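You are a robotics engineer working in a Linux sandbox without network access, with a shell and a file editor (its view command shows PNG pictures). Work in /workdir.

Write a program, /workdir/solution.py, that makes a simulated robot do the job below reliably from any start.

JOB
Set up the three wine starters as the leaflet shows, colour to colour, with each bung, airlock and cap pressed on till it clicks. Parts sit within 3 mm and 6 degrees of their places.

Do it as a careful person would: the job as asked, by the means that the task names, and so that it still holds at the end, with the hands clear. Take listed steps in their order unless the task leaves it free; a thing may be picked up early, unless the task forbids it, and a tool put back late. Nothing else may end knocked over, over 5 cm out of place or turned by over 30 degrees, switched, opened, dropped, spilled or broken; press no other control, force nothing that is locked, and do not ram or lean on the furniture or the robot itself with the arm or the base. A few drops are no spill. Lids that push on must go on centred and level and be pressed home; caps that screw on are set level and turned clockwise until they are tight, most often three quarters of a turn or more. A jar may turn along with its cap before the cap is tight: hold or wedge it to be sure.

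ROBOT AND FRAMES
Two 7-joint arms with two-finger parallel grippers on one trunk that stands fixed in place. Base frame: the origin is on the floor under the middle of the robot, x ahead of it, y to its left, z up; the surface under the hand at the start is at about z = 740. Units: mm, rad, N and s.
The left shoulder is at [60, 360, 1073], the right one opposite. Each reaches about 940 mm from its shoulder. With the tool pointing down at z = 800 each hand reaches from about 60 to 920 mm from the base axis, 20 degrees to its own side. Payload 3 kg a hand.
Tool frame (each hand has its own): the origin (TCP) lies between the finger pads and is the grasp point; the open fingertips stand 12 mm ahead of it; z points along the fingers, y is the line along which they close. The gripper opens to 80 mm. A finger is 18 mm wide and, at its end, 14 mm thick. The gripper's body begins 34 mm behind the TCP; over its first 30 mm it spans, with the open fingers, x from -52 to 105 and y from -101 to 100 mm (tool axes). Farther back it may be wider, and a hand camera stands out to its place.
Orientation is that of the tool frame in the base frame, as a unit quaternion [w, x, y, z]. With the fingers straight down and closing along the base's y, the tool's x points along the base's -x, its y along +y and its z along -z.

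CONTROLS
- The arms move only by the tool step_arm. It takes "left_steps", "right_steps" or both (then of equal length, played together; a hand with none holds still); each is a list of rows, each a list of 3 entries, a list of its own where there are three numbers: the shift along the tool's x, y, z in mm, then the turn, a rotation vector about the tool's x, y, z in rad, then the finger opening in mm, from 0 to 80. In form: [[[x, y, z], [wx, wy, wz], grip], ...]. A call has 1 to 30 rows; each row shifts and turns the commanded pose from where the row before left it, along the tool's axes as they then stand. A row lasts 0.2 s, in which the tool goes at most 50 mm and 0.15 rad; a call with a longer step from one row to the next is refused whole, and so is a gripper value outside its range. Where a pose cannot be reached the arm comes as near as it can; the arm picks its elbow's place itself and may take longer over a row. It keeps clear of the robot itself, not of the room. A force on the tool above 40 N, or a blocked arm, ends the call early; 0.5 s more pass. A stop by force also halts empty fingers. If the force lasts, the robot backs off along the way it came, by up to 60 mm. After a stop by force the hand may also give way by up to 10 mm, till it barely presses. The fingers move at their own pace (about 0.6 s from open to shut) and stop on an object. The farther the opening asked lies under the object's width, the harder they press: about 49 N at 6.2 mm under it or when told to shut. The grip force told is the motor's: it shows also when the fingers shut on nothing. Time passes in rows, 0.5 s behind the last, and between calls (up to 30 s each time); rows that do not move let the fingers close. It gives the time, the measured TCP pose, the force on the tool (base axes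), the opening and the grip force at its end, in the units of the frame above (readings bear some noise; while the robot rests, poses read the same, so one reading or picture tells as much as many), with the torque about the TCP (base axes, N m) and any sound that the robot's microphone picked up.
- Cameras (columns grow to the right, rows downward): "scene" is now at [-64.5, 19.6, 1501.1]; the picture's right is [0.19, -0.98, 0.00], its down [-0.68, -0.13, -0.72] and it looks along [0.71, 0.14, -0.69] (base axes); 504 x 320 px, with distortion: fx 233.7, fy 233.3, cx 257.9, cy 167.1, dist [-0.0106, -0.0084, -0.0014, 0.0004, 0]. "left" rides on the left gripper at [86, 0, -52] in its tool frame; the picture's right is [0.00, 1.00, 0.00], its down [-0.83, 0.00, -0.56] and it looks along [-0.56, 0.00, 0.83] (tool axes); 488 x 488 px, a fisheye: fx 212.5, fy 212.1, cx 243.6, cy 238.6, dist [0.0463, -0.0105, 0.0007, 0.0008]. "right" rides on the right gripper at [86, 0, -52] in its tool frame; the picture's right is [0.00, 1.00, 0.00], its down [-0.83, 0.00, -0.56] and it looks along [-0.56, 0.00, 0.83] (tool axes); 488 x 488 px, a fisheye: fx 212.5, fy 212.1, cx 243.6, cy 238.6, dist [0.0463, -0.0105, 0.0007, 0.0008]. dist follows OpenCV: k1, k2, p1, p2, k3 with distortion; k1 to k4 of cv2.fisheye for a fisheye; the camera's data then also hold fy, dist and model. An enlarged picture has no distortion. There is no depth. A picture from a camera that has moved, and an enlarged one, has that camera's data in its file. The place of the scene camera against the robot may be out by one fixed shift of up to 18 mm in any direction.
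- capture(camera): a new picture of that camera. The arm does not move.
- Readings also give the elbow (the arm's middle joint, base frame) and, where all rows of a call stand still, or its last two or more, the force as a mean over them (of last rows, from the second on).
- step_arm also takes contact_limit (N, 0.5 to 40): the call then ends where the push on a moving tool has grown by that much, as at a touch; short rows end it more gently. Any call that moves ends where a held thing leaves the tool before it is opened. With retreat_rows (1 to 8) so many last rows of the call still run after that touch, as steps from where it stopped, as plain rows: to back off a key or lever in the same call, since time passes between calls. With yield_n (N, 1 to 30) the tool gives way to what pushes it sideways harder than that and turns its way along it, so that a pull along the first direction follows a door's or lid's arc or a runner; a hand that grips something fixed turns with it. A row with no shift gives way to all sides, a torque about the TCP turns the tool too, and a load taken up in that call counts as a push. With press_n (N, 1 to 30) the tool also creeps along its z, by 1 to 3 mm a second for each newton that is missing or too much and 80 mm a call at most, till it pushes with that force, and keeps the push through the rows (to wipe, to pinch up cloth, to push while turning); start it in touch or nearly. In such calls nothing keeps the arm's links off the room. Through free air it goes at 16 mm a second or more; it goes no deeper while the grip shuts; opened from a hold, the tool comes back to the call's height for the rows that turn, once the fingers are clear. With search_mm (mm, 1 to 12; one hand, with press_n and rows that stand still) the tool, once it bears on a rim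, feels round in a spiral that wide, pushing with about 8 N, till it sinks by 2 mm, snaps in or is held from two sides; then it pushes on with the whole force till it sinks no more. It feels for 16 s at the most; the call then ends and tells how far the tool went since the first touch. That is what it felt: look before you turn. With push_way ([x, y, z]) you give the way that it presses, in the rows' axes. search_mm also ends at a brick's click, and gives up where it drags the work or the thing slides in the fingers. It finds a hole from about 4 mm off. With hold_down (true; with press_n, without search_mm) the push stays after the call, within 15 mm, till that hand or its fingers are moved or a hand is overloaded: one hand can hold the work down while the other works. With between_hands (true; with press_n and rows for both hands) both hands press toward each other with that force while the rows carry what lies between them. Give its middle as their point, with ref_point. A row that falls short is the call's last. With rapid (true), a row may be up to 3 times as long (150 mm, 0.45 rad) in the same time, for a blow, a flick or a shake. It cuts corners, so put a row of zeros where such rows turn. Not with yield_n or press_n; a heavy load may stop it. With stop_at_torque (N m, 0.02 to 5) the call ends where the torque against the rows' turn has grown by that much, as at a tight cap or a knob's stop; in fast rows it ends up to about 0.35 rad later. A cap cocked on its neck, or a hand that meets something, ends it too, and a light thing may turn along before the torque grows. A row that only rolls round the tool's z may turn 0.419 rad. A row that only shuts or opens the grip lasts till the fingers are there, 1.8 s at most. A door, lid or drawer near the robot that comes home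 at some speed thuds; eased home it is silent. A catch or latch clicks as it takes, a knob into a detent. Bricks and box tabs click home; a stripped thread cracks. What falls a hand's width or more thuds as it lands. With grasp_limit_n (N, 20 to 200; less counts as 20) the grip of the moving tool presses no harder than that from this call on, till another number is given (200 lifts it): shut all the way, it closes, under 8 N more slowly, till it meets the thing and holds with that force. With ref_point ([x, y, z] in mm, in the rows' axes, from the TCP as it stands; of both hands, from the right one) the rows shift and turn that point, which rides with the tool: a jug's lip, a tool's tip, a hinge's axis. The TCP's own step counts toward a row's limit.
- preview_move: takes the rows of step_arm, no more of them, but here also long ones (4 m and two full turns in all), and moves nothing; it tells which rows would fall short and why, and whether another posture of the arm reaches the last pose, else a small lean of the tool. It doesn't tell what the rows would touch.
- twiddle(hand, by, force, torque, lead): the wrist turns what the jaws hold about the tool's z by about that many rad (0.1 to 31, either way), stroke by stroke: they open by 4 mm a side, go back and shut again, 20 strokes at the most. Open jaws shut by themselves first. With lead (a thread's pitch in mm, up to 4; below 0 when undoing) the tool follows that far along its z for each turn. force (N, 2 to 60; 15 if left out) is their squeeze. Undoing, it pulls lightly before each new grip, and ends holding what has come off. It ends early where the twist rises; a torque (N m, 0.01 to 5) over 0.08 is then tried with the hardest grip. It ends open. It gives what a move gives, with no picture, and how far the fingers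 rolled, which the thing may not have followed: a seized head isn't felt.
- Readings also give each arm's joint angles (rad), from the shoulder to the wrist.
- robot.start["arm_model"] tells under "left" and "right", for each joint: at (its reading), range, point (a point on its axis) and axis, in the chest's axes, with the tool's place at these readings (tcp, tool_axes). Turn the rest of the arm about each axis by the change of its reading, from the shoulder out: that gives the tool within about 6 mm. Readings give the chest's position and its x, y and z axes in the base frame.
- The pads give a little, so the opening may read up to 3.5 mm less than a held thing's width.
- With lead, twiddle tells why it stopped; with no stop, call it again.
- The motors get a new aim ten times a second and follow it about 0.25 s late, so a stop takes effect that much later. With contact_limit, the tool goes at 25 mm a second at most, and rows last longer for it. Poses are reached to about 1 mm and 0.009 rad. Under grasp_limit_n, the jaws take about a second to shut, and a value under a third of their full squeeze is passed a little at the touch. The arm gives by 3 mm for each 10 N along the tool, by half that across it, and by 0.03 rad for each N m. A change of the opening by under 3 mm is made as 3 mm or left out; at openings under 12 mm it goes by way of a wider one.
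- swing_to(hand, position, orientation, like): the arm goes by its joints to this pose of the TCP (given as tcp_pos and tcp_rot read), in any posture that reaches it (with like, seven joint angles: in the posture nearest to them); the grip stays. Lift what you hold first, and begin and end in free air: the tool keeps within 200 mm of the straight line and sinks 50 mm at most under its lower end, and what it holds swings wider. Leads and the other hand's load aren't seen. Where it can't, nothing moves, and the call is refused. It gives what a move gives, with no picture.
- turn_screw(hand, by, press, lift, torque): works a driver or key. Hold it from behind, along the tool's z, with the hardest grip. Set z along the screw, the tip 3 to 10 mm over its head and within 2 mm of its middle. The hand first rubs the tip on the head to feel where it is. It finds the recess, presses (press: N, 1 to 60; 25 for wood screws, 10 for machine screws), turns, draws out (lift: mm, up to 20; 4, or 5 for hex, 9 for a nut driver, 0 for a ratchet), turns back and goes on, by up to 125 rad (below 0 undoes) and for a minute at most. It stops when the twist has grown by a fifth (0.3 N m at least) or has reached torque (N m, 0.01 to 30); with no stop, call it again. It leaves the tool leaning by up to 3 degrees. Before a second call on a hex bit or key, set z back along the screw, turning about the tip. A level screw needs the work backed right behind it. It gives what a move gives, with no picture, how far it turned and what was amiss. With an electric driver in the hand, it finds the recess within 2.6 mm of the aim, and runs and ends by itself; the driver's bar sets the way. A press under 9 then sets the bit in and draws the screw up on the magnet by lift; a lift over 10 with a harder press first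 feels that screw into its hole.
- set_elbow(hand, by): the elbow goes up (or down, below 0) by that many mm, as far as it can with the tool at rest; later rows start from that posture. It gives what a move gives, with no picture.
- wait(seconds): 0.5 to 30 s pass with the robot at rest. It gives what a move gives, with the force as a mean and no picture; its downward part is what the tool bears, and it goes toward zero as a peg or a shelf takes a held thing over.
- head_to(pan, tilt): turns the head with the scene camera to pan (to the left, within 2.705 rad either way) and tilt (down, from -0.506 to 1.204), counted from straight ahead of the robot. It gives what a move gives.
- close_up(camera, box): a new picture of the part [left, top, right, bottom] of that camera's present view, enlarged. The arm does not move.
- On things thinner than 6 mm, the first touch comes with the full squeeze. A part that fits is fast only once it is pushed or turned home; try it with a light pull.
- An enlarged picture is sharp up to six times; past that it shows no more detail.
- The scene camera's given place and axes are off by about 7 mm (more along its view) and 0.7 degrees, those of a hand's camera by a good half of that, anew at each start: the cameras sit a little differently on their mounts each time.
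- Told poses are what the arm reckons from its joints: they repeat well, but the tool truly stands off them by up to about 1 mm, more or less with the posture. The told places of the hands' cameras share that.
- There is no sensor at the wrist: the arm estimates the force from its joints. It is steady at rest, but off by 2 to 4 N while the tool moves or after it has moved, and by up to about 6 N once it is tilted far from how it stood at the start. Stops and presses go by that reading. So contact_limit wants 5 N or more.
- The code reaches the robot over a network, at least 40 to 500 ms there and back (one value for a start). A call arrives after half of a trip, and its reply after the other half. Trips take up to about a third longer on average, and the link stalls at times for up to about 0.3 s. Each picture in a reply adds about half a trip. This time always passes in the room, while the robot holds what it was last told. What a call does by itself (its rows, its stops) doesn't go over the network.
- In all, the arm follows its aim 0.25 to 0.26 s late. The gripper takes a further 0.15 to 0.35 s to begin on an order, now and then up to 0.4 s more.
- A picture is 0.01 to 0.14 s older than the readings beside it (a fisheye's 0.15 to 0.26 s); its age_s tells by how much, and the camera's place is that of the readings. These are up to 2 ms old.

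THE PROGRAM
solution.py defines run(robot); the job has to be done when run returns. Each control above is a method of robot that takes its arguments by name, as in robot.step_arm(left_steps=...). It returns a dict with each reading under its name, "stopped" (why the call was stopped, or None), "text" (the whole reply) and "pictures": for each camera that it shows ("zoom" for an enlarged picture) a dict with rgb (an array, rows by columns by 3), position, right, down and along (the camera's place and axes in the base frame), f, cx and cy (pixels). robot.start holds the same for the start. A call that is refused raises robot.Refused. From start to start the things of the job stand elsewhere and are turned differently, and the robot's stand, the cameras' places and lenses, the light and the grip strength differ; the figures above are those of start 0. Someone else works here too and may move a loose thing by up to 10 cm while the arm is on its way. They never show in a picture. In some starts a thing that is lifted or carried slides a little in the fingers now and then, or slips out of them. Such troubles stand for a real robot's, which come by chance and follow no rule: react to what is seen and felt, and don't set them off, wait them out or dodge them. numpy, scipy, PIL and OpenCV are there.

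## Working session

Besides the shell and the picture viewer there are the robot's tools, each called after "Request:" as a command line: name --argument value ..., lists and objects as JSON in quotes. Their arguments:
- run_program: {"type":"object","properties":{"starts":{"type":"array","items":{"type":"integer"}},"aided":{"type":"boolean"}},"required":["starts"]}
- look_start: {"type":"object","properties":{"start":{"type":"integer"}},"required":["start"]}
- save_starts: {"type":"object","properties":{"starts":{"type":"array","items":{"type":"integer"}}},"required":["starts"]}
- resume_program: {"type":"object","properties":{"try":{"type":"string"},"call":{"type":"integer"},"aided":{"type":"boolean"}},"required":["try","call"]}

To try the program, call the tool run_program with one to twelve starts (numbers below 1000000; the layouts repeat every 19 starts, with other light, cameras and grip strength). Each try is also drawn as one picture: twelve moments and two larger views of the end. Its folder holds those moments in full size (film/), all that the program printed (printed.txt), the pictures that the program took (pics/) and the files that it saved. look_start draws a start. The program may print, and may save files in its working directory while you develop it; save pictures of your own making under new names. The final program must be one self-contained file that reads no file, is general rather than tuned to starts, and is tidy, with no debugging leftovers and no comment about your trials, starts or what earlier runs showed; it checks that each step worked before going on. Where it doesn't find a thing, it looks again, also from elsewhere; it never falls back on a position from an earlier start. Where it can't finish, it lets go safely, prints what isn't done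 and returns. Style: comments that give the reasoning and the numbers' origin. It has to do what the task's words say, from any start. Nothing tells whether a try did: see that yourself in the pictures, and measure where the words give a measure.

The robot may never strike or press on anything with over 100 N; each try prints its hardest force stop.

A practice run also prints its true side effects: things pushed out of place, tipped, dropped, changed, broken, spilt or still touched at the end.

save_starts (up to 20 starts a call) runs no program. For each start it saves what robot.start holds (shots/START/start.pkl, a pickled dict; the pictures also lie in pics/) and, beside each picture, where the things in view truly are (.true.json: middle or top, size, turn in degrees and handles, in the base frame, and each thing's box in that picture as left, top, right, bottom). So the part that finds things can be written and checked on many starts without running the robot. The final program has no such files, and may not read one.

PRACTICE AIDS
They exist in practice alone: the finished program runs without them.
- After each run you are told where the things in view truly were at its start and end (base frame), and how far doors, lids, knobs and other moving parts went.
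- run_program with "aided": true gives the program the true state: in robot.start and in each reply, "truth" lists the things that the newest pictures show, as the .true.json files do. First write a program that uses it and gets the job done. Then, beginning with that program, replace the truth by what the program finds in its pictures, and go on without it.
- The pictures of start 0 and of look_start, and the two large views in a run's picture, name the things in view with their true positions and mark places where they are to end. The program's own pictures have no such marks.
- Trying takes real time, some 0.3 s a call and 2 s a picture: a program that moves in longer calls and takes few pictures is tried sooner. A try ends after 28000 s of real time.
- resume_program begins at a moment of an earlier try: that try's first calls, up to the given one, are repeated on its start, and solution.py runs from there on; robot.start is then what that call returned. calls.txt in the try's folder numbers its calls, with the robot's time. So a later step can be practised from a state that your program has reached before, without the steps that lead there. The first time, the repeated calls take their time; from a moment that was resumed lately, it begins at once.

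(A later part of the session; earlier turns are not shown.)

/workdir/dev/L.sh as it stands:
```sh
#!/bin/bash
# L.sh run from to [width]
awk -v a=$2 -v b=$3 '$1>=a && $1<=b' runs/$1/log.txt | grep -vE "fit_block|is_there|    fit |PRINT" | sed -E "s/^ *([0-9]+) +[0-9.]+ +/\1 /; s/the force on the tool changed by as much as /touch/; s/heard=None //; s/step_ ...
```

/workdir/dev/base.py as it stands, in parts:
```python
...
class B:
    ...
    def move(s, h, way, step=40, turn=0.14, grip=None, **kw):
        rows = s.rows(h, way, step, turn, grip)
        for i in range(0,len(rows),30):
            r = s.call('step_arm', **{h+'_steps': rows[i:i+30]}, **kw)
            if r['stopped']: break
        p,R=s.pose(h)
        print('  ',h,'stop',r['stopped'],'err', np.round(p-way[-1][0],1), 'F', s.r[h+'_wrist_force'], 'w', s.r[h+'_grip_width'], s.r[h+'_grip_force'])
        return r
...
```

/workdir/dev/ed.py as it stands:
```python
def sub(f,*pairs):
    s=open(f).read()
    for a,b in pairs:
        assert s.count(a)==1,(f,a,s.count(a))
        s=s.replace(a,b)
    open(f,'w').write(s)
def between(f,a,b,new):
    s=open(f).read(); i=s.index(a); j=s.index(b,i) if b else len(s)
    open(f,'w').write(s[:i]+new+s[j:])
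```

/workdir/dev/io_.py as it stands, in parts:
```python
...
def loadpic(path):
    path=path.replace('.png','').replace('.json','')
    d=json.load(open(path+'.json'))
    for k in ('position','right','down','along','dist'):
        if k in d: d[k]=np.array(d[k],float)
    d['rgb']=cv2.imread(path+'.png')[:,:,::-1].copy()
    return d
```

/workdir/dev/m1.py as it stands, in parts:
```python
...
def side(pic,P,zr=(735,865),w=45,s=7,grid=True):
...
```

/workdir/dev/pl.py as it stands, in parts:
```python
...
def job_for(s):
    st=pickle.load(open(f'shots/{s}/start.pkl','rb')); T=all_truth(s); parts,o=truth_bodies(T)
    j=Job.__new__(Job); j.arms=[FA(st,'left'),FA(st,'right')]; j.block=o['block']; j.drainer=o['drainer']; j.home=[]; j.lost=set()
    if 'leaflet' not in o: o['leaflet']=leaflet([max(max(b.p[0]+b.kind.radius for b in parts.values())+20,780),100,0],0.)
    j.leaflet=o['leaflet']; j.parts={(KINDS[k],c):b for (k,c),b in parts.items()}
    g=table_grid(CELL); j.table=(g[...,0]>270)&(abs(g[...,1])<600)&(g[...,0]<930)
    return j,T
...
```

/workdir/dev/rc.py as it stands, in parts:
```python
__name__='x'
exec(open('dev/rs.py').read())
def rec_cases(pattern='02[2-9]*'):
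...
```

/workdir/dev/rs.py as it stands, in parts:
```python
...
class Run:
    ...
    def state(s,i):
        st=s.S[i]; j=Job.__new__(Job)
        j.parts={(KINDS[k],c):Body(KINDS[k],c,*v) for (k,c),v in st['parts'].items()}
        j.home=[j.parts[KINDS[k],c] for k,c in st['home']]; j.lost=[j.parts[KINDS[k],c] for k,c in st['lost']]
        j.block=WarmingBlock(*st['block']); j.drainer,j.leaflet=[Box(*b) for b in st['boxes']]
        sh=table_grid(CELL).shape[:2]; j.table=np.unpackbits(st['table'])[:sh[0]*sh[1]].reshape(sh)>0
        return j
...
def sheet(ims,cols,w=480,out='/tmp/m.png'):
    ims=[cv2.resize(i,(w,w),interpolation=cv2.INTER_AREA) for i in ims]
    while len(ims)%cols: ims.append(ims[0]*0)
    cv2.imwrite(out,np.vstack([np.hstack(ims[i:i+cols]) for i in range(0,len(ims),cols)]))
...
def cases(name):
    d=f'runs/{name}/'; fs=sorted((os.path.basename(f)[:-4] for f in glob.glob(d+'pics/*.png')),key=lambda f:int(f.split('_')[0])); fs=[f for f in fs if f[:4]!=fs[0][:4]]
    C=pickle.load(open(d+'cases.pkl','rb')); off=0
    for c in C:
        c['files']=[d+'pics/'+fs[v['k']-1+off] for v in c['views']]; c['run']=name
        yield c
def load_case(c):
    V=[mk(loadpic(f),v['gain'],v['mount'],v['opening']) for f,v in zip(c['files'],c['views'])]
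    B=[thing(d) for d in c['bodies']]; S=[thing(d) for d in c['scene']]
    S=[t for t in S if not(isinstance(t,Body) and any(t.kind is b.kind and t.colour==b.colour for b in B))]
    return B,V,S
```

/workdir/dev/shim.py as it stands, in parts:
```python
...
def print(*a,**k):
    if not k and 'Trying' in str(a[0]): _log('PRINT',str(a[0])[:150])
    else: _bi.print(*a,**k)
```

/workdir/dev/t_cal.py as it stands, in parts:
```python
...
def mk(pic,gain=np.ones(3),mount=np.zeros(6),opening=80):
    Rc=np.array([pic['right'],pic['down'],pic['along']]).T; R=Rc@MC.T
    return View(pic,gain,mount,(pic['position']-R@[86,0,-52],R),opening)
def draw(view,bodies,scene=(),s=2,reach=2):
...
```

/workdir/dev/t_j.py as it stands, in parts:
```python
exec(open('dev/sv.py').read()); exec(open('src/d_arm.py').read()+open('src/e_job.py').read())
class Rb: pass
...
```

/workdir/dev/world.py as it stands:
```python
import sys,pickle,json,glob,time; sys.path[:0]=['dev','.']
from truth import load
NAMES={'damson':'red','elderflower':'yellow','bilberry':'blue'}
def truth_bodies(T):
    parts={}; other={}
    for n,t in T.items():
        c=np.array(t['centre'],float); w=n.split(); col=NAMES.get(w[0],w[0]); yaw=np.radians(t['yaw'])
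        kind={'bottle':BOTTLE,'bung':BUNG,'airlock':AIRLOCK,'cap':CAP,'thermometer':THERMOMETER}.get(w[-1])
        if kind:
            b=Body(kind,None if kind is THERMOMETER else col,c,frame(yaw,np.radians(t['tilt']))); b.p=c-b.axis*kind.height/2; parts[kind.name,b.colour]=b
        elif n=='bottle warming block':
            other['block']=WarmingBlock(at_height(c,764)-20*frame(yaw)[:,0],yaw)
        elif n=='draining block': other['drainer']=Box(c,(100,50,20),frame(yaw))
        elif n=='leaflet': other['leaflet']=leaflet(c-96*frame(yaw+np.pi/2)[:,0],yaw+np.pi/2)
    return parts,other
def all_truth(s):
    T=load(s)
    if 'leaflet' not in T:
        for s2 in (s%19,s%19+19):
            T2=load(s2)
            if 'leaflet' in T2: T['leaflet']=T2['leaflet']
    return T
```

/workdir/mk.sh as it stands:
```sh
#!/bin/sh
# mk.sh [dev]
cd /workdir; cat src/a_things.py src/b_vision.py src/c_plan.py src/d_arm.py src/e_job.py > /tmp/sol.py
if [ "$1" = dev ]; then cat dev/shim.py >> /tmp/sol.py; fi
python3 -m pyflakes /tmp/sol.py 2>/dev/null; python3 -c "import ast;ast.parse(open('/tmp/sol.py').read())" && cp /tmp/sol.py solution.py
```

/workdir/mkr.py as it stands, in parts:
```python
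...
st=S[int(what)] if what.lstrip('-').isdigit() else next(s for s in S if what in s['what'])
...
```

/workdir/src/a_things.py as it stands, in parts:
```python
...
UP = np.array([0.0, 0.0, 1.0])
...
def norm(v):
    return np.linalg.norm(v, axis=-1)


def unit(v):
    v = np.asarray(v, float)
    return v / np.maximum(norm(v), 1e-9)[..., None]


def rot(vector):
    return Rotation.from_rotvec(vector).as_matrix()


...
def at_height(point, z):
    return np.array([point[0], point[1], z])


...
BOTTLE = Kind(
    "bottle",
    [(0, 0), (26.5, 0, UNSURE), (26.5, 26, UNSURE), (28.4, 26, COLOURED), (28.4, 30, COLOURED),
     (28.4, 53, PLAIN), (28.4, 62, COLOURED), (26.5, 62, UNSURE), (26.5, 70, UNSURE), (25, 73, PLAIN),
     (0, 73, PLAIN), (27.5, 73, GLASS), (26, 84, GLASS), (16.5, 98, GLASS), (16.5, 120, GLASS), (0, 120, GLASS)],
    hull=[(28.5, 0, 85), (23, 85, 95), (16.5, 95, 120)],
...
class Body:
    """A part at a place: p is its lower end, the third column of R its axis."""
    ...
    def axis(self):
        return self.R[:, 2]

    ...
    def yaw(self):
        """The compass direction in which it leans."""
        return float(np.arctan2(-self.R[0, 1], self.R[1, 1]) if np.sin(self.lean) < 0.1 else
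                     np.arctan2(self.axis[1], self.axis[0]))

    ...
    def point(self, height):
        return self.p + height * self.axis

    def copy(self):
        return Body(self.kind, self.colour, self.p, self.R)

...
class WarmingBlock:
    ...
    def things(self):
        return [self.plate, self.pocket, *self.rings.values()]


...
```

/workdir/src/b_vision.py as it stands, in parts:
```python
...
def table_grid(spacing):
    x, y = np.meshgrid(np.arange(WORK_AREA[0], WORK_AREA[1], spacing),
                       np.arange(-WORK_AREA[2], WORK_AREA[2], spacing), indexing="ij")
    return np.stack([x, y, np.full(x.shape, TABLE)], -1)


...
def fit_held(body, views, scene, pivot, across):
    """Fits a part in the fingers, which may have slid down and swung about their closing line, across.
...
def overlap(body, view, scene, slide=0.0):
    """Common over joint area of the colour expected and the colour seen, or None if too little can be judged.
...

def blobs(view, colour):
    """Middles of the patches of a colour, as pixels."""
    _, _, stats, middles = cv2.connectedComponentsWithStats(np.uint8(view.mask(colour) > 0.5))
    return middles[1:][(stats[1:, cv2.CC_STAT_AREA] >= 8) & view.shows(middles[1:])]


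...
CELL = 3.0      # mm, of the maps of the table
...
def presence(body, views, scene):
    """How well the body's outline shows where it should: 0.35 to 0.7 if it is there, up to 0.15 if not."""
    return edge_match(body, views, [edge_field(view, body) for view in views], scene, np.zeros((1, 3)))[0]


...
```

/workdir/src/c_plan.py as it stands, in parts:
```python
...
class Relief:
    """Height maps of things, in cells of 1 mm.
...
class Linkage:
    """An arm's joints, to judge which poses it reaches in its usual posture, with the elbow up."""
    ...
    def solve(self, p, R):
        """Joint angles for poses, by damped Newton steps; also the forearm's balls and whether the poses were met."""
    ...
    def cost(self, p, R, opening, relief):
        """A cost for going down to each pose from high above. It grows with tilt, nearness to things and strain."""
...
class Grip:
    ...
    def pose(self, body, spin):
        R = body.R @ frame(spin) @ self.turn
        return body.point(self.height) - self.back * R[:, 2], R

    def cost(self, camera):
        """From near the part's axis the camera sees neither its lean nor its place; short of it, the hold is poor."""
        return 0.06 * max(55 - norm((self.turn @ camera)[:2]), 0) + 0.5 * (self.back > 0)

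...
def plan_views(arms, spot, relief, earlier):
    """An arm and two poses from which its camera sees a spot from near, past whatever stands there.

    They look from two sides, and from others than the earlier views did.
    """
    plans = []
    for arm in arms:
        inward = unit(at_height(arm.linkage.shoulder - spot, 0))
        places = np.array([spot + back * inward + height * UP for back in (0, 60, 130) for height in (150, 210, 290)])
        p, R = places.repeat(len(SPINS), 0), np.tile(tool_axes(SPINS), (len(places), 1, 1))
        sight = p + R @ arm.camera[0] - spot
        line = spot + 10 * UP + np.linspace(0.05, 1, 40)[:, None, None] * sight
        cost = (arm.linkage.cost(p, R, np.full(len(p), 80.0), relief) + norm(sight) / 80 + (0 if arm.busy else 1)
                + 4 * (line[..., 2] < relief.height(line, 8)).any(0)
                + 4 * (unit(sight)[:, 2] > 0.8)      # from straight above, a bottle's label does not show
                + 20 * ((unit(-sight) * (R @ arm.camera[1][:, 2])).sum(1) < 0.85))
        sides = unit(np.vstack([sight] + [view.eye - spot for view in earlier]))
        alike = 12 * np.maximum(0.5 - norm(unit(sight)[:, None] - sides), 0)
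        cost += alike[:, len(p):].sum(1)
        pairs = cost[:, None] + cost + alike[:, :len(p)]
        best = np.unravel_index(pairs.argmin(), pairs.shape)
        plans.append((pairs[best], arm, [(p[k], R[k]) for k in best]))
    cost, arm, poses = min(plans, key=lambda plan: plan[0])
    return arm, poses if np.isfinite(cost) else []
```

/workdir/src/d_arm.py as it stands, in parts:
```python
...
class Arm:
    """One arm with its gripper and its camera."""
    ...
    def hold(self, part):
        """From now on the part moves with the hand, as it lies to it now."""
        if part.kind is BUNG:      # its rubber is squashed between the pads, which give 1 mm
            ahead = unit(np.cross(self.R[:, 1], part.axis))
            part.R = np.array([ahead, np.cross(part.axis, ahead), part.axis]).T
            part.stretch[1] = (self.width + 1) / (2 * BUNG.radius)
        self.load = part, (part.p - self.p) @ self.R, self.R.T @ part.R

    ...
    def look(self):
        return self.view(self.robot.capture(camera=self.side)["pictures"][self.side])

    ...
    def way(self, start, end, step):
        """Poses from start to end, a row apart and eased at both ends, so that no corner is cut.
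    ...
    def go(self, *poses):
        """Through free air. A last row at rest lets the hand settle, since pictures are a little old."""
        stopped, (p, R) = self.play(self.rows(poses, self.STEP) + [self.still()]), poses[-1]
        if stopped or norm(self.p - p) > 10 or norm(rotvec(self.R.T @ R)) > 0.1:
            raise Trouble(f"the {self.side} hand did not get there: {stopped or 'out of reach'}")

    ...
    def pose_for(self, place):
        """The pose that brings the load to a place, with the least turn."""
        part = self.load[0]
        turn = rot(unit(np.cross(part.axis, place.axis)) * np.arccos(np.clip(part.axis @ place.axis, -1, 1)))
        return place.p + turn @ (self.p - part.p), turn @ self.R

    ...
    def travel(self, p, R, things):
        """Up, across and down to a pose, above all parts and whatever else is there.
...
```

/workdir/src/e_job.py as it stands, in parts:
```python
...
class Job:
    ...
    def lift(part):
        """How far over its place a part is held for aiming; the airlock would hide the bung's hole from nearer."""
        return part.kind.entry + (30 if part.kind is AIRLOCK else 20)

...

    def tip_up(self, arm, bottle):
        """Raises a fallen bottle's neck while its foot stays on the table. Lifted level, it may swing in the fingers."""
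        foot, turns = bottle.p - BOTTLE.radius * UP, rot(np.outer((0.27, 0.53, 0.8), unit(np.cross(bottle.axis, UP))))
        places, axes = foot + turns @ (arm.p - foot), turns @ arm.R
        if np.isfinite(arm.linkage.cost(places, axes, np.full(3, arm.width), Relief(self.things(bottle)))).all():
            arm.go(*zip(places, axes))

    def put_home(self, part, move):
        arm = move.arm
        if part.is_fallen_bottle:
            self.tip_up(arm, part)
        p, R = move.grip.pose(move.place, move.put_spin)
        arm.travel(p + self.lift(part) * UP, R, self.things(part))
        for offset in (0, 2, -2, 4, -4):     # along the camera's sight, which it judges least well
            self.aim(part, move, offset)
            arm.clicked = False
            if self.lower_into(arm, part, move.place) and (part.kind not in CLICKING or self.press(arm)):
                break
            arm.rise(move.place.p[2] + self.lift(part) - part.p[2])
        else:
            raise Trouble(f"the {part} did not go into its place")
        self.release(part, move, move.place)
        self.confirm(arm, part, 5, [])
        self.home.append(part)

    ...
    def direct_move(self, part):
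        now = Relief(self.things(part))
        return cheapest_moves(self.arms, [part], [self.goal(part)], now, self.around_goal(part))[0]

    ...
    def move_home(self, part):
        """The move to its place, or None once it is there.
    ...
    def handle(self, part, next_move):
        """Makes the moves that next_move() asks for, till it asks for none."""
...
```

```bash
cd /workdir; python3 - <<'E'
exec(open('dev/ed.py').read())
sub('src/e_job.py',("Raises a fallen bottle's neck while its foot stays on the table. Lifted level, it may swing in the fingers.","Raises a fallen bottle's neck with its foot on the table. Lifted level, it may swing in the fingers."))
E
grep -n "unpackbits" dev/*.py | cut -c1-260; cat > dev/unp.py <<'E'
def _unp(bits):
    sh=table_grid(CELL).shape[:2]; n=len(bits)*8//sh[1]; t=np.unpackbits(bits)[:n*sh[1]].reshape(n,sh[1])>0
    if n<sh[0]:
        t=np.vstack([np.zeros((sh[0]-n,sh[1]),bool),t]); t[15:36]=t[36]
    return t
E
python3 - <<'E'
import re
for f in ('dev/shim.py','dev/rs.py'):
    s=open(f).read(); s2=re.sub(r"np\.unpackbits\(st\['table'\]\)\[:sh\[0\]\*sh\[1\]\]\.reshape\(sh\)>0","_unp(st['table'])",s); print(f,s!=s2)
    open(f,'w').write(s2+'\n'+open('dev/unp.py').read())
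E
cat > /tmp/x1.py <<'E'
def _do(job):
    p=job.parts[BOTTLE,'yellow']; p.p=np.array([311,296,740.]); p.R=np.eye(3); job.lost.add(p); job.handle(p,lambda:job.move_home(p))
Job.do=_do
E
python3 mkr.py 031_start48 12 /tmp/x1.py
```

```text
dev/rs.py:14:        sh=table_grid(CELL).shape[:2]; j.table=np.unpackbits(st['table'])[:sh[0]*sh[1]].reshape(sh)>0
dev/shim.py:113:    sh=table_grid(CELL).shape[:2]; job.table=np.unpackbits(st['table'])[:sh[0]*sh[1]].reshape(sh)>0
dev/shim.py True
dev/rs.py True
resume at call 144 failed
```

Request:
resume_program --try "031_start48" --call 144 --aided true

```text
start 48: the program ran to its end; ended at 374 s after 48 calls; force stops 0; side effects: none; picture: runs/032_start48/film.png
truly, at the start (base frame, mm): bottle warming block middle [557.0, -6.0, 770.0], turned -97.0 degrees; damson starter bottle middle [585.0, 330.0, 800.0], turned 58.0 degrees; elderflower starter bottle middle [311.0, 296.0, 800.0], turned 97.0 degrees; bilberry starter bottle middle [414.0, 59.0, 800.0], turned -87.0 degrees; dial thermometer middle [679.0, -156.0, 758.0], turned 107.0 degrees; red bung middle [582.0, -335.0, 779.0], turned -121.0 degrees; red airlock middle [656.0, -319.0, 799.0], turned -121.0 degrees; red airlock cap middle [599.0, 238.0, 748.0], turned 72.0 degrees; yellow bung middle [635.0, -246.0, 779.0], turned -121.0 degrees; yellow airlock middle [630.0, -364.0, 799.0], turned -121.0 degrees; yellow airlock cap middle [694.0, 146.0, 748.0], turned 101.0 degrees; blue bung middle [608.0, -290.0, 779.0], turned -121.0 degrees; blue airlock middle [683.0, -275.0, 799.0], turned -121.0 degrees; blue airlock cap middle [711.0, 210.0, 748.0], turned -125.0 degrees; draining block middle [619.0, -327.0, 760.0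], turned -121.0 degrees; leaflet middle [906.0, -39.0, 873.0], turned -83.0 degrees
truly, at the end (base frame, mm): bottle warming block middle [557.0, -6.0, 770.0], turned -97.0 degrees; damson starter bottle middle [570.0, 96.0, 824.0], turned 58.0 degrees; elderflower starter bottle middle [210.0, 301.0, 768.0], turned 88.0 degrees; bilberry starter bottle middle [550.0, -72.0, 824.0], turned -87.0 degrees; dial thermometer middle [679.0, -156.0, 758.0], turned 107.0 degrees; red bung middle [582.0, -335.0, 779.0], turned -121.0 degrees; red airlock middle [656.0, -319.0, 799.0], turned -121.0 degrees; red airlock cap middle [599.0, 238.0, 748.0], turned 72.0 degrees; yellow bung middle [635.0, -246.0, 779.0], turned -121.0 degrees; yellow airlock middle [630.0, -364.0, 799.0], turned -121.0 degrees; yellow airlock cap middle [694.0, 146.0, 748.0], turned 101.0 degrees; blue bung middle [608.0, -290.0, 779.0], turned -121.0 degrees; blue airlock middle [683.0, -275.0, 799.0], turned -121.0 degrees; blue airlock cap middle [711.0, 210.0, 748.0], turned -125.0 degrees; draining block middle [619.0, -327.0, 760.0], turned -121.0 degrees
Stopped: the yellow bottle was not found again.
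Not done: yellow bottle, red bung, yellow bung, blue bung, red airlock, yellow airlock, blue airlock, red cap, yellow cap, blue cap, thermometer
```

```bash
cd /workdir; dev/L.sh 032_start48 0 60 170 | head -30; ls runs/032_start48/pics/*.png | sed 's/.*\///' | tr '\n' ' '
```

```text
46 locate TROUBLE the yellow bottle was not found again
171_right.png 172_left.png 173_right.png 178_left.png 182_left.png 185_left.png 190_right.png 194_right.png 197_right.png 202_left.png 206_left.png 209_left.png 214_right.png 218_right.png 221_right.png 
```

```bash
cd /workdir; python3 - <<'E'
exec(open('dev/ed.py').read())
sub('src/c_plan.py',("""        places = np.array([spot + back * inward + height * UP for back in (0, 60, 130) for height in (150, 210, 290)])
""","""        backs = (0, 60, 130) if norm(arm.linkage.shoulder[:2] - spot[:2]) > 420 else (0, -80, -160, -240)
        places = np.array([spot + back * inward + height * UP for back in backs for height in (150, 210, 290)])
"""),("""    They look from two sides, and from others than the earlier views did.
""","""    They look from two sides, and from others than the earlier views did. The hand stays short of a far spot
    and goes beyond one near its shoulder, to which the arm cannot fold.
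"""))
E
cat > /tmp/p4.py <<'E'
import sys; sys.argv=['x']
exec(open('dev/cov.py').read())
j=job_for(10)[0]; b=j.parts[BOTTLE,'yellow']; rel=Relief(j.things(b))
for x in (180,240,311,400,470,520):
  for y in (150,300,450):
    a,P=plan_views(j.arms,np.array([x,y,740.]),rel,[]); print((x,y),a.side[0],[int(norm(p+R@a.camera[0]-[x,y,740])) for p,R in P],end='; ')
E
python3 /tmp/p4.py; python3 mkr.py 031_start48 12 /tmp/x1.py
```

```text
resume at call 144 failedTraceback (most recent call last):
  File "/tmp/p4.py", line 6, in <module>
    a,P=plan_views(j.arms,np.array([x,y,740.]),rel,[]); print((x,y),a.side[0],[int(norm(p+R@a.camera[0]-[x,y,740])) for p,R in P],end='; ')
        ~~~~~~~~~~^^^^^^^^^^^^^^^^^^^^^^^^^^^^^^^^^^^^
  File "<string>", line 278, in plan_views
TypeError: 'NoneType' object is not subscriptable
```

Request:
resume_program --try "031_start48" --call 144 --aided true

```text
start 48: the program ran to its end; ended at 464 s after 74 calls; force stops 0; side effects: none; picture: runs/033_start48/film.png
truly, at the start (base frame, mm): bottle warming block middle [557.0, -6.0, 770.0], turned -97.0 degrees; damson starter bottle middle [585.0, 330.0, 800.0], turned 58.0 degrees; elderflower starter bottle middle [311.0, 296.0, 800.0], turned 97.0 degrees; bilberry starter bottle middle [414.0, 59.0, 800.0], turned -87.0 degrees; dial thermometer middle [679.0, -156.0, 758.0], turned 107.0 degrees; red bung middle [582.0, -335.0, 779.0], turned -121.0 degrees; red airlock middle [656.0, -319.0, 799.0], turned -121.0 degrees; red airlock cap middle [599.0, 238.0, 748.0], turned 72.0 degrees; yellow bung middle [635.0, -246.0, 779.0], turned -121.0 degrees; yellow airlock middle [630.0, -364.0, 799.0], turned -121.0 degrees; yellow airlock cap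 middle [694.0, 146.0, 748.0], turned 101.0 degrees; blue bung middle [608.0, -290.0, 779.0], turned -121.0 degrees; blue airlock middle [683.0, -275.0, 799.0], turned -121.0 degrees; blue airlock cap middle [711.0, 210.0, 748.0], turned -125.0 degrees; draining block middle [619.0, -327.0, 760.0], turned -121.0 degrees; leaflet middle [906.0, -39.0, 873.0], turned -83.0 degrees
truly, at the end (base frame, mm): bottle warming block middle [557.0, -6.0, 770.0], turned -97.0 degrees; damson starter bottle middle [570.0, 96.0, 824.0], turned 58.0 degrees; elderflower starter bottle middle [560.0, 13.0, 824.0], turned 90.0 degrees; bilberry starter bottle middle [550.0, -72.0, 824.0], turned -87.0 degrees; dial thermometer middle [679.0, -156.0, 758.0], turned 107.0 degrees; red bung middle [582.0, -335.0, 779.0], turned -121.0 degrees; red airlock middle [656.0, -319.0, 799.0], turned -121.0 degrees; red airlock cap middle [599.0, 238.0, 748.0], turned 72.0 degrees; yellow bung middle [635.0, -246.0, 779.0], turned -121.0 degrees; yellow airlock middle [630.0, -364.0, 799.0], turned -121.0 degrees; yellow airlock cap middle [694.0, 146.0, 748.0], turned 101.0 degrees; blue bung middle [608.0, -290.0, 779.0], turned -121.0 degrees; blue airlock middle [683.0, -275.0, 799.0], turned -121.0 degrees; blue airlock cap middle [711.0, 210.0, 748.0], turned -125.0 degrees; draining block middle [619.0, -327.0, 760.0], turned -121.0 degrees
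The three starters and the thermometer are set up.
```

```bash
cd /workdir; dev/L.sh 033_start48 0 80 130 | grep -v "lim=" | head -20; cat > /tmp/x1.py <<'E'
def _do(job):
    p=job.parts[BOTTLE,'red']; job.lost.discard(p); job.handle(p,lambda:job.move_home(p))
Job.do=_do
E
python3 mkr.py 031_start43 8 /tmp/x1.py
```

```text
13 recognise at [311. 296. 740.] 2 (0.28, [212.9 298.8 768.4] lean 90.0 err [ 2.9 -2.2  0.4] tilt 90 age 0)
22 recognise at [230. 298. 740.] 4 (0.62, [212.9 299.2 768.3] lean 90.2 err [ 2.9 -1.8  0.3] tilt 90 age 0)
22 located yellow bottle [212.9 299.2 768.3] lean 90.2 err [ 2.9 -1.8  0.3] tilt 90 age 0 cpu 8
22 plan yellow bottle  5.78 left slant 125 h 12 w 57.0 spins [180. 180.] to [680. 370. 768.] 1.57 cpu 1.6
26 swing left from [0.974, -0.862, -0.648, 2.616, -0.147, 1.808, 0.609] to [0.197, -0.674, 0.003, 2.62, 0.101, 1.792, 0.154]
30 taken [212.9 299.1 768.3] lean 90.2 err [ 2.9 -0.9  0.3] tilt 90 age 0 w 55.1
35 lowered True [680.4 431.  773.6] lean 89.8 err [ 0.4 -1.   4.6] tilt 94 age 0 over 5.0
37 put [680.  430.  768.4] lean 90.0 err [-1.   0.   0.4] tilt 90 age 0
46 recognise at [680. 412. 740.] 2 (0.51, [682.3 431.9 768.5] lean 89.8 err [1.3 1.9 0.5] tilt 90 age 0)
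54 recognise at [682. 414. 740.] 4 (0.58, [682.5 431.4 768.3] lean 90.3 err [1.5 1.4 0.3] tilt 90 age 0)
54 located yellow bottle [682.5 431.4 768.3] lean 90.3 err [1.5 1.4 0.3] tilt 90 age 0 cpu 8
54 plan yellow bottle  2.16 left slant -45 h 115.8 w 32 spins [  0. 170.] to [561.  12. 764.] 0.0 cpu 0.2
59 taken [682.8 431.4 768.3] lean 90.3 err [0.8 1.4 0.3] tilt 90 age 0 w 32.4
66 aimed [558.7  13.5 860.7] lean 0.2 err [ 0.7  0.5 -0.3] tilt 1 age 0  slid(tool) [-1.5 -0.1 -0.8]
67 lowered True [560.6  12.9 824.6] lean 0.2 err [ 0.6 -0.1  0.6] tilt 1 age 0 over 0.6
71 put [560.8  12.8 824. ] lean 0.0 err [ 0.8 -0.2  0. ] tilt 0 age 0
resume at call 109 located
```

Request:
resume_program --try "031_start43" --call 109 --aided true

```text
start 43: the program ran to its end; ended at 463 s after 90 calls; force stops 0; side effects: none; picture: runs/034_start43/film.png
truly, at the start (base frame, mm): bottle warming block middle [484.0, 150.0, 770.0], turned 85.0 degrees; damson starter bottle middle [629.0, 117.0, 800.0], turned 97.0 degrees; elderflower starter bottle middle [727.0, 423.0, 800.0], turned 124.0 degrees; bilberry starter bottle middle [553.0, 368.0, 800.0], turned 11.0 degrees; dial thermometer middle [537.0, -252.0, 764.0], turned -89.0 degrees; red bung middle [439.0, -243.0, 779.0], turned -97.0 degrees; red airlock middle [501.0, -198.0, 799.0], turned -97.0 degrees; red airlock cap middle [650.0, 431.0, 748.0], turned 172.0 degrees; yellow bung middle [451.0, -140.0, 779.0], turned -97.0 degrees; yellow airlock middle [494.0, -250.0, 799.0], turned -97.0 degrees; yellow airlock cap middle [573.0, 470.0, 748.0], turned -36.0 degrees; blue bung middle [445.0, -191.0, 779.0], turned -97.0 degrees; blue airlock middle [507.0, -146.0, 799.0],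 turned -97.0 degrees; blue airlock cap middle [672.0, 288.0, 748.0], turned -105.0 degrees; draining block middle [470.0, -220.0, 760.0], turned -97.0 degrees; leaflet middle [874.0, 72.0, 873.0], turned -89.0 degrees
truly, at the end (base frame, mm): bottle warming block middle [484.0, 150.0, 770.0], turned 85.0 degrees; damson starter bottle middle [475.0, 46.0, 824.0], turned -35.0 degrees; elderflower starter bottle middle [727.0, 423.0, 800.0], turned 124.0 degrees; bilberry starter bottle middle [553.0, 368.0, 800.0], turned 11.0 degrees; dial thermometer middle [537.0, -252.0, 764.0], turned -89.0 degrees; red bung middle [439.0, -243.0, 779.0], turned -97.0 degrees; red airlock middle [501.0, -198.0, 799.0], turned -97.0 degrees; red airlock cap middle [650.0, 431.0, 748.0], turned 172.0 degrees; yellow bung middle [451.0, -140.0, 779.0], turned -97.0 degrees; yellow airlock middle [494.0, -250.0, 799.0], turned -97.0 degrees; yellow airlock cap middle [573.0, 470.0, 748.0], turned -36.0 degrees; blue bung middle [445.0, -191.0, 779.0], turned -97.0 degrees; blue airlock middle [507.0, -146.0, 799.0], turned -97.0 degrees; blue airlock cap middle [718.0, 333.0, 748.0], turned -98.0 degrees; draining block middle [470.0, -220.0, 760.0], turned -97.0 degrees
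The three starters and the thermometer are set up.
```

```bash
cd /workdir; dev/L.sh 034_start43 0 100 150 | head -40
```

```text
2 plan red bottle  3.3 left slant -50 h 115.6 w 32 spins [  0. 150.] to [473.  47. 764.] 0.0 cpu 0.2
9 taken [647.6 106.  768.2] lean 90.8 err [-2.4 -2.   0.2] tilt 90 age 0 w 32.8
14 aim TROUBLE the red bottle does not show in the fingers
14 put_home TROUBLE the red bottle does not show in the fingers
17 [lim=6.0] stop=touch F=[-2.2, -0.9, -4.4] z=827.6 w=31.8
18 [lim=6.0] stop=touch F=[-2.5, -0.2, -4.7] z=827.1 w=31.8
19 [lim=10.0] stop=touch F=[-3.3, 0.3, -5.4] z=824.8 w=31.8
19 lowered False [646.9 104.3 826.3] lean 91.5 err [ 1.9  4.3 31.3] tilt 57 age 0 over 58.9
21 put [647.6 106.  768.2] lean 90.8 err [ 74.6 -18.    0.2] tilt 90 age 0
30 recognise at [656. 121. 740.] 2 (0.46, [571.2 121.9 768.6] lean 89.5 err [-1.8 -2.1  0.6] tilt 90 age 0)
38 recognise at [581. 136. 740.] 4 (0.58, [571.  122.6 768.3] lean 90.3 err [-2.  -1.4  0.3] tilt 90 age 0)
38 located red bottle [571.  122.6 768.3] lean 90.3 err [-2.  -1.4  0.3] tilt 90 age 0 cpu 13
38 plan red bottle  4.26 right slant 95 h 12 w 57.0 spins [180. 180.] to [620. 130. 768.] 1.57 cpu 2.0
45 taken [570.7 122.7 768.3] lean 90.3 err [-2.3 -0.3  0.3] tilt 90 age 0 w 55.2
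49 [lim=6.0] stop=touch F=[-1.3, -1.1, -1.9] z=772.6 w=55.0
49 lowered True [620.   69.6 768.8] lean 89.9 err [-1.  -1.4  0.8] tilt 90 age 0 over 0.3
51 put [620.   70.  768.4] lean 90.0 err [-1.  -1.   0.4] tilt 90 age 0
59 recognise at [620.  88. 740.] 2 (0.42, [618.7  71.4 767.9] lean 91.7 err [-2.3  0.4 -0.1] tilt 90 age 0)
69 recognise at [618.  89. 740.] 4 (0.52, [619.6  71.2 768.3] lean 90.4 err [-1.4  0.2  0.3] tilt 90 age 0)
69 located red bottle [619.6  71.2 768.3] lean 90.4 err [-1.4  0.2  0.3] tilt 90 age 0 cpu 14
69 plan red bottle  1.89 left slant -50 h 115.6 w 32 spins [  0. 190.] to [473.  47. 764.] 0.0 cpu 0.2
74 taken [619.5  71.2 768.3] lean 90.4 err [-0.5  0.2  0.3] tilt 90 age 0 w 31.8
80 aimed [473.6  48.  859.7] lean 0.3 err [-0.4  2.  -0.3] tilt 0 age 0  slid(tool) [ 0.7  0.1 -0.3]
81 [lim=6.0] stop=touch F=[-3.6, -0.9, -2.5] z=880.7 w=31.8
81 lowered True [473.7  47.  824.4] lean 0.1 err [-0.3  2.   0.4] tilt 0 age 0 over 0.4
85 put [473.   44.7 824. ] lean 0.0 err [-2.  -1.3  0. ] tilt 0 age 0
87 swing left from [-0.304, 0.499, 0.918, 1.635, 0.239, 1.812, -2.302] to [0.415, 0.344, 0.035, 1.614, 0.487, 1.911, -2.527]
```

```bash
cd /workdir; cat > /tmp/p4.py <<'E'
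import sys; sys.argv=['x']
exec(open('dev/cov.py').read())
r=Run('034_start43'); print([(i,s['n'],s['what']) for i,s in enumerate(r.S)][:4]); j=r.state(1); j.arms=job_for(5)[0].arms
b=j.parts[BOTTLE,'red']; m=j.direct_move(b); p,R=m.grip.pose(b,m.take_spin); print(p,np.degrees(b.yaw),R)
foot, turns = b.p - BOTTLE.radius * UP, rot(np.outer((0,0.27, 0.53, 0.8), unit(np.cross(b.axis, UP))))
P,A=foot+turns@(p-foot),turns@R; L=m.arm.linkage
for name,t in (('all',j.things(b)),('no leaflet',j.things(b,j.leaflet)),('bare',[])): print(name,L.cost(P,A,np.full(4,32.),Relief(t)))
print(L.solve(P,A)[0])
E
python3 /tmp/p4.py; sed -n '108,130p' runs/034_start43/calls.txt | tr '\n' ';'
```

```text
[(0, 2, 'resumed'), (1, 2, 'plan red bottle'), (2, 9, 'taken'), (3, 21, 'put')]
[619.29  58.17 767.39] -120.53638780894154 [[ 0.38  0.86  0.33]
 [ 0.65 -0.51  0.56]
 [ 0.65  0.   -0.76]]
all [1.86 0.29 0.05 0.01]
no leaflet [1.86 0.29 0.05 0.01]
bare [0.76 0.29 0.05 0.01]
[[ 0.64  0.82  0.    1.71 -0.92  0.96 -0.78]
 [ 0.55  0.69  0.    1.81 -0.67  0.76 -1.03]
 [ 0.48  0.62  0.    1.87 -0.3   0.67 -1.39]
 [ 0.4   0.59  0.    1.85  0.13  0.72 -1.81]]
108 242.9 s capture;109 243.2 s close_up;110 243.5 s capture;111 243.9 s capture;112 248.8 s step_arm;113 249.9 s step_arm;114 256.0 s step_arm;115 257.8 s step_arm;116 258.9 s step_arm;117 262.4 s step_arm;118 264.2 s step_arm;119 267.6 s step_arm;120 273.6 s step_arm;121 275.3 s step_arm;122 275.6 s capture;123 275.9 s close_up;124 282.8 s step_arm;125 284.7 s step_arm;126 290.0 s step_arm;127 291.4 s step_arm;128 293.1 s step_arm;129 294.4 s step_arm;130 295.9 s step_arm;
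```

```bash
cd /workdir; awk '$1>=9 && $1<=16' runs/034_start43/log.txt | cut -c1-200; ls runs/034_start43/pics/*.png | sed 's/.*\///' | head -8 | tr '\n' ' '; python3 - <<'E'
exec(open('dev/rs.py').read())
C=list(cases('034_start43'))
for c in C[:4]: print(c['n'],c['what'],[v['k'] for v in c['views']])
import json
fs=sorted(glob.glob('runs/034_start43/pics/*.png'))
f=[x for x in fs if 'zoom' in x][0]; g=fs[fs.index(f)-1]
c=next(c for c in C if c['n']==14 and c['what']=='is'); c['files']=[f[:-4]]; B,V,S=load_case(c)
print(B[0].p,B[0].axis,V[0].eye)
sheet([cv2.imread(g),draw(V[0],B,S)],2,640)
E
```

```text
   9  264.2 taken [647.6 106.  768.2] lean 90.8 err [-2.4 -2.   0.2] tilt 90 age 0 w 32.8
  14  275.3     fit red bottle [1.10e-01 1.11e+02] moved [-1.6  0.7  3.8] 0.4
  14  275.3     is_there red bottle 0.07 
  14  275.3 aim TROUBLE the red bottle does not show in the fingers
  14  275.3 put_home TROUBLE the red bottle does not show in the fingers
  14  275.3 PRINT Trying again: the red bottle does not show in the fingers.
133_zoom.png 134_left.png 135_right.png 148_left.png 149_zoom.png 162_left.png 163_zoom.png 166_left.png 14 fit [4]
14 is [4]
30 is [6, 8]
38 is [6, 8, 10, 12]
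[471.08  45.22 803.34] [ 0.01 -0.01  1.  ] [600.17 -36.62 940.38]
```

View /tmp/m.png

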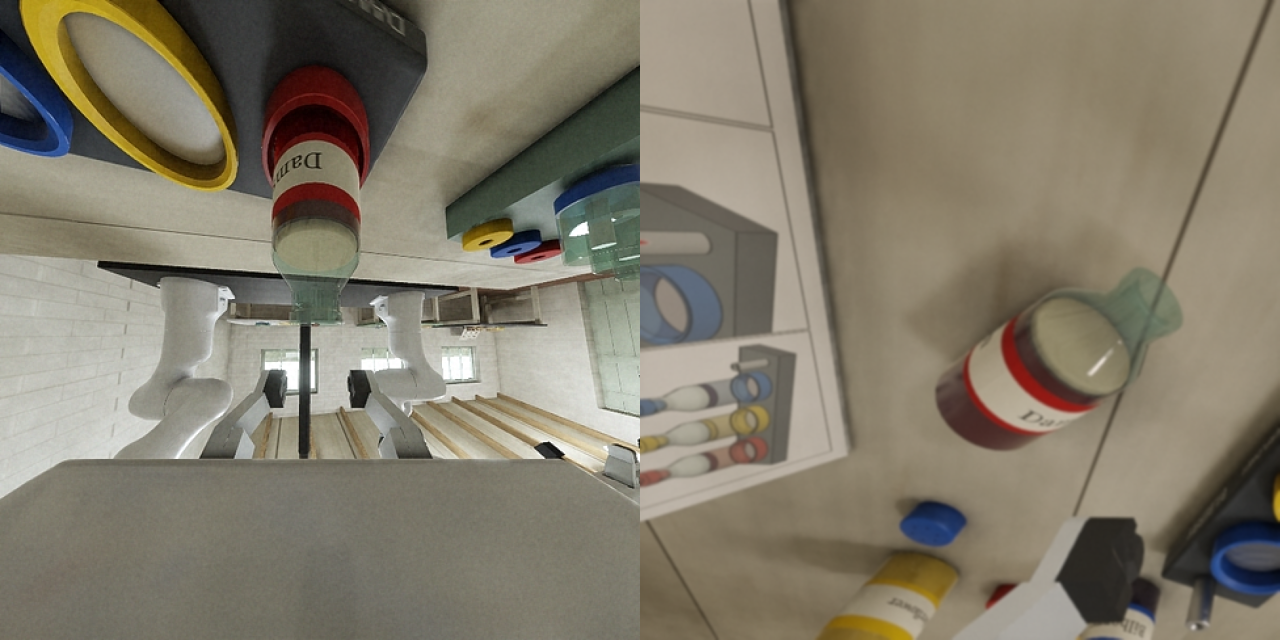

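```bash
cd /workdir; python3 - <<'E'
exec(open('dev/rs.py').read())
c=next(c for c in cases('034_start43') if c['n']==14 and c['what']=='is'); c['files']=['runs/034_start43/pics/149_zoom']; B,V,S=load_case(c)
sheet([cv2.imread('runs/034_start43/pics/148_left.png'),draw(V[0],B,S)],2,560)
import sys; sys.argv=['x']
exec(open('dev/cov.py').read())
r=Run('034_start43'); j=r.state(1); j.arms=job_for(5)[0].arms
b=j.parts[BOTTLE,'red']; m=j.direct_move(b); p,R=m.grip.pose(b,m.take_spin); L=m.arm.linkage
foot, T = b.p - BOTTLE.radius * UP, rot(0.8*unit(np.cross(b.axis, UP)))
s=(foot+T@(p-foot),T@R); q,Q=m.grip.pose(m.place,m.put_spin); own=R.T@b.axis
a=Arm.__new__(Arm); a.linkage=L
P,A=a.way(s,(q+36*UP,Q),48.); print([round(float(np.degrees(L.yaw(x,y)))) for x,y in zip(P,A)][::3]); print(np.degrees(np.arccos((A@own)[:,2])).round()[::3])
E
```

```text
[-122, -136, -152, -168, -184, -199, -210]
[44. 37. 29. 21. 13.  5. nan]<stdin>:11: RuntimeWarning: invalid value encountered in arccos
```

View /tmp/m.png

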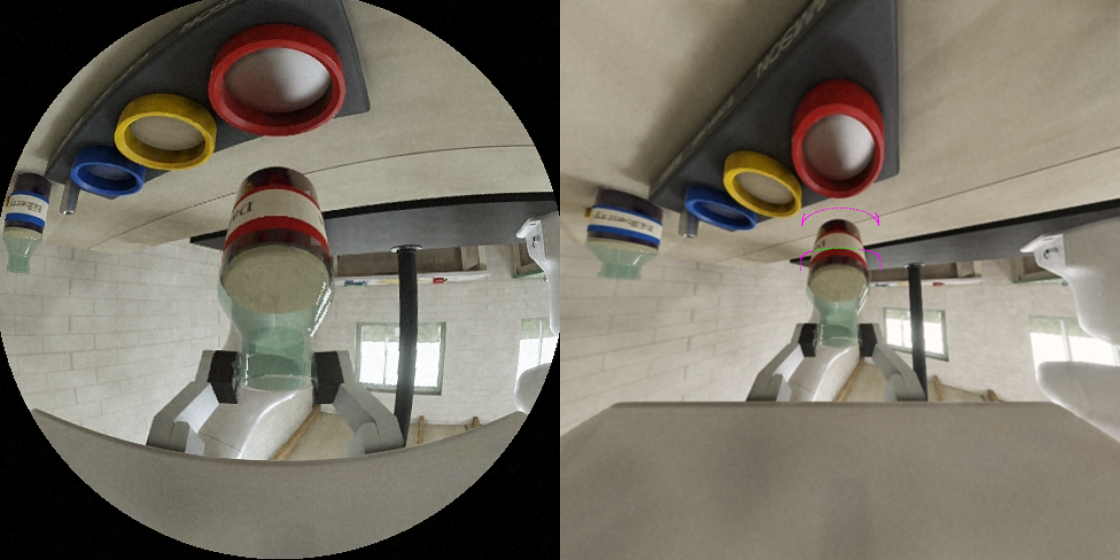

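```bash
cd /workdir; python3 - <<'E'
exec(open('dev/ed.py').read())
sub('src/b_vision.py',("""def blobs(view, colour):""","""def find_swing(body, view, scene, pivot, across):
    \"\"\"Swings a part in the fingers about their closing line, across, to where its colour fits best.\"\"\"
    swung = [Body(body.kind, body.colour, pivot + R @ (body.p - pivot), R @ body.R)
             for R in rot(np.outer(np.linspace(-1.2, 1.2, 61), across))]
    best = max(swung, key=lambda other: overlap(other, view, scene) or 0)
    body.p, body.R = best.p, best.R


def blobs(view, colour):"""))
E
cat > /tmp/p7.py <<'E'
exec(open('dev/rs.py').read())
import json
def test(c,zoomfile):
    c=dict(c); c['files']=[zoomfile]; B,V,S=load_case(c); b=B[0]
    d=os.path.dirname(zoomfile); fs=sorted((f[:-4] for f in glob.glob(d+'/*.png')),key=lambda f:int(os.path.basename(f).split('_')[0])); w=fs[fs.index(zoomfile)-1]
    v=c['views'][0]; W=mk(loadpic(w),v['gain'],v['mount'],v['opening'])
    palm=W.hand[0]; R=palm.R; p=palm.middle+68*R[:,2]
    if R[2,2]<-0.85 or norm(b.point(115)-p)>10: return
    a0=b.axis.copy(); o0=overlap(b,W,S); find_swing(b,W,S,p,R[:,1]); a1=b.axis.copy(); o1=overlap(b,W,S)
    sh=fit_held(b,V,S,p,R[:,1]); ang=lambda a,b:round(float(np.degrees(np.arccos(np.clip(a@b,-1,1)))))
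    print(c['run'][-11:],c['n'],b.colour[0],'ov %.2f>%.2f'%(o0,o1),'swing',ang(a0,a1),ang(a0,b.axis),'pres %.2f'%presence(b,V,S),end=' | ')
c=next(c for c in cases('034_start43') if c['n']==14 and c['what']=='fit'); test(c,'runs/034_start43/pics/149_zoom')
for run in ('030_start47','031_start43','031_start44','031_start50','025_start55','025_start56','025_start45','025_start49'):
    try:
      for c in cases(run):
        if c['what']=='fit' and len(c['bodies'])==1 and c['bodies'][0][0]=='bottle' and len(c['files'])==1: test(c,c['files'][0])
    except Exception as e: print(run,repr(e)[:60])
E
python3 /tmp/p7.py
```

```text
034_start43 14 r ov 0.19>0.57 swing 25 30 pres 0.43 | 030_start47 137 b ov 0.44>0.66 swing 5 5 pres 0.40 | 030_start47 140 b ov 0.65>0.87 swing 2 1 pres 0.42 | 030_start47 187 y ov 0.54>0.74 swing 9 10 pres 0.52 | 030_start47 190 y ov 0.53>0.64 swing 2 1 pres 0.47 | 031_start43 121 r ov 0.00>0.34 swing 57 57 pres 0.29 | 031_start44 106 r ov 0.56>0.74 swing 2 4 pres 0.48 | 031_start44 109 r ov 0.80>0.82 swing 5 1 pres 0.53 | 031_start50 185 r ov 0.00>0.53 swing 44 43 pres 0.36 | 031_start50 222 r ov 0.44>0.76 swing 5 5 pres 0.43 | 025_start55 86 r ov 0.56>0.83 swing 5 5 pres 0.52 | 025_start55 89 r ov 0.67>0.82 swing 2 1 pres 0.57 | 025_start55 153 y ov 0.60>0.86 swing 5 5 pres 0.55 | 025_start55 156 y ov 0.71>0.82 swing 2 1 pres 0.53 | 025_start56 119 b ov 0.42>0.69 swing 7 7 pres 0.41 | 025_start56 147 b ov 0.47>0.77 swing 5 5 pres 0.31 | 025_start56 150 b ov 0.61>0.74 swing 2 1 pres 0.36 | 025_start45 105 b ov 0.36>0.71 swing 7 4 pres 0.40 | 025_start45 136 b ov 0.36>0.62 swing 7 2 pres 0.45 | 025_start49 131 r ov 0.48>0.62 swing 5 1 pres 0.50 | 
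```

```bash
cd /workdir; python3 - <<'E'
exec(open('dev/ed.py').read())
sub('src/b_vision.py',("""    best = max(swung, key=lambda other: overlap(other, view, scene) or 0)
""","""    best = max([body, *swung], key=lambda other: max(overlap(other, view, scene) or 0, 0.25))      # else it stays
"""))
between('src/e_job.py','    def tip_up(','        for offset in (0, 2','''    def stand_up(self, bottle, move):
        """Turns a fallen bottle upright, high over its ring, and gives the pose that takes it home from there.

        Held level by the neck, it may swing far in the fingers. So the neck is first raised with the foot
        still on the table, and the swing is looked at before the bottle comes down between the others.
        """
        arm, scene = move.arm, self.things(bottle)
        foot, turns = bottle.p - BOTTLE.radius * UP, rot(np.outer((0.27, 0.53, 0.8), unit(np.cross(bottle.axis, UP))))
        places, axes = foot + turns @ (arm.p - foot), turns @ arm.R
        if np.isfinite(arm.linkage.cost(places, axes, np.full(3, arm.width), Relief(scene))).all():
            arm.go(*zip(places, axes))
        p, R = move.grip.pose(move.place, move.put_spin)
        arm.travel(at_height(p, Linkage.HIGH), R, scene)
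        find_swing(bottle, arm.look(), scene, arm.p, arm.R[:, 1])
        arm.hold(bottle)
        return arm.pose_for(move.place)

    def put_home(self, part, move):
        arm = move.arm
        p, R = self.stand_up(part, move) if part.is_fallen_bottle else move.grip.pose(move.place, move.put_spin)
        arm.travel(p + self.lift(part) * UP, R, self.things(part))
''')
E
awk 'length>120{print FILENAME": "FNR}' src/*.py; cat > /tmp/x1.py <<'E'
def _do(job):
    p=job.parts[BOTTLE,'red']; job.lost.discard(p); job.handle(p,lambda:job.move_home(p))
Job.do=_do
E
python3 mkr.py 031_start43 8 /tmp/x1.py
```

```text
resume at call 109 located
```

Request:
resume_program --try "031_start43" --call 109 --aided true

```text
start 43: the program ran to its end; ended at 303 s after 31 calls; force stops 0; side effects: none; picture: runs/035_start43/film.png
truly, at the start (base frame, mm): bottle warming block middle [484.0, 150.0, 770.0], turned 85.0 degrees; damson starter bottle middle [629.0, 117.0, 800.0], turned 97.0 degrees; elderflower starter bottle middle [727.0, 423.0, 800.0], turned 124.0 degrees; bilberry starter bottle middle [553.0, 368.0, 800.0], turned 11.0 degrees; dial thermometer middle [537.0, -252.0, 764.0], turned -89.0 degrees; red bung middle [439.0, -243.0, 779.0], turned -97.0 degrees; red airlock middle [501.0, -198.0, 799.0], turned -97.0 degrees; red airlock cap middle [650.0, 431.0, 748.0], turned 172.0 degrees; yellow bung middle [451.0, -140.0, 779.0], turned -97.0 degrees; yellow airlock middle [494.0, -250.0, 799.0], turned -97.0 degrees; yellow airlock cap middle [573.0, 470.0, 748.0], turned -36.0 degrees; blue bung middle [445.0, -191.0, 779.0], turned -97.0 degrees; blue airlock middle [507.0, -146.0, 799.0], turned -97.0 degrees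; blue airlock cap middle [672.0, 288.0, 748.0], turned -105.0 degrees; draining block middle [470.0, -220.0, 760.0], turned -97.0 degrees; leaflet middle [874.0, 72.0, 873.0], turned -89.0 degrees
truly, at the end (base frame, mm): bottle warming block middle [484.0, 150.0, 770.0], turned 85.0 degrees; damson starter bottle middle [474.0, 45.0, 824.0], turned 125.0 degrees; elderflower starter bottle middle [727.0, 423.0, 800.0], turned 124.0 degrees; bilberry starter bottle middle [553.0, 368.0, 800.0], turned 11.0 degrees; dial thermometer middle [537.0, -252.0, 764.0], turned -89.0 degrees; red bung middle [439.0, -243.0, 779.0], turned -97.0 degrees; red airlock middle [501.0, -198.0, 799.0], turned -97.0 degrees; red airlock cap middle [650.0, 431.0, 748.0], turned 172.0 degrees; yellow bung middle [451.0, -140.0, 779.0], turned -97.0 degrees; yellow airlock middle [494.0, -250.0, 799.0], turned -97.0 degrees; yellow airlock cap middle [573.0, 470.0, 748.0], turned -36.0 degrees; blue bung middle [445.0, -191.0, 779.0], turned -97.0 degrees; blue airlock middle [507.0, -146.0, 799.0], turned -97.0 degrees; blue airlock cap middle [718.0, 333.0, 748.0], turned -98.0 degrees; draining block middle [470.0, -220.0, 760.0], turned -97.0 degrees
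The three starters and the thermometer are set up.
```

```bash
cd /workdir; dev/L.sh $(ls runs | tail -1) 0 100 150 | head -24
```

```text
2 plan red bottle  3.3 left slant -50 h 115.6 w 32 spins [  0. 150.] to [473.  47. 764.] 0.0 cpu 0.2
9 taken [647.8 105.9 768.2] lean 90.8 err [-2.2 -2.1  0.2] tilt 90 age 0 w 32.6
21 aimed [474.   48.2 859.8] lean 0.2 err [ 1.   1.2 -0.2] tilt 0 age 0  slid(tool) [ 0.3 -0.3  1.5]
22 [lim=6.0] stop=touch F=[-3.6, 0.2, -2.6] z=884.2 w=32.6
22 lowered True [475.1  46.7 823.8] lean 0.4 err [ 1.1  1.7 -0.2] tilt 0 age 0 over -0.2
26 put [472.8  45.3 824. ] lean 0.0 err [-1.2  0.3  0. ] tilt 0 age 0
30 swing left from [-1.232, -0.775, 0.723, 2.555, 0.51, 1.258, -0.841] to [-0.391, -0.574, -0.003, 2.588, -0.002, 1.119, -0.393]
```

```bash
cd /workdir; ./mk.sh; cp -r src /tmp/src_036; wc -l solution.py; grep -nE "truth|pickle|open\(|_log|dev" solution.py | head; python3 -c "import solution; print('imports')"; cat > dev/fin.py <<'E'
# fin.py RUNPREFIX: what the unaided runs printed and how long they took
import sys,glob
for d in sorted(glob.glob(f'runs/{sys.argv[1]}_*')):
    print(d[5:],open(d+'/calls.txt').read().strip().split('\n')[-1],'|',open(d+'/printed.txt').read().strip().replace('\n',' / ')[:400])
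E
```

```text
1865 solution.py
imports
```

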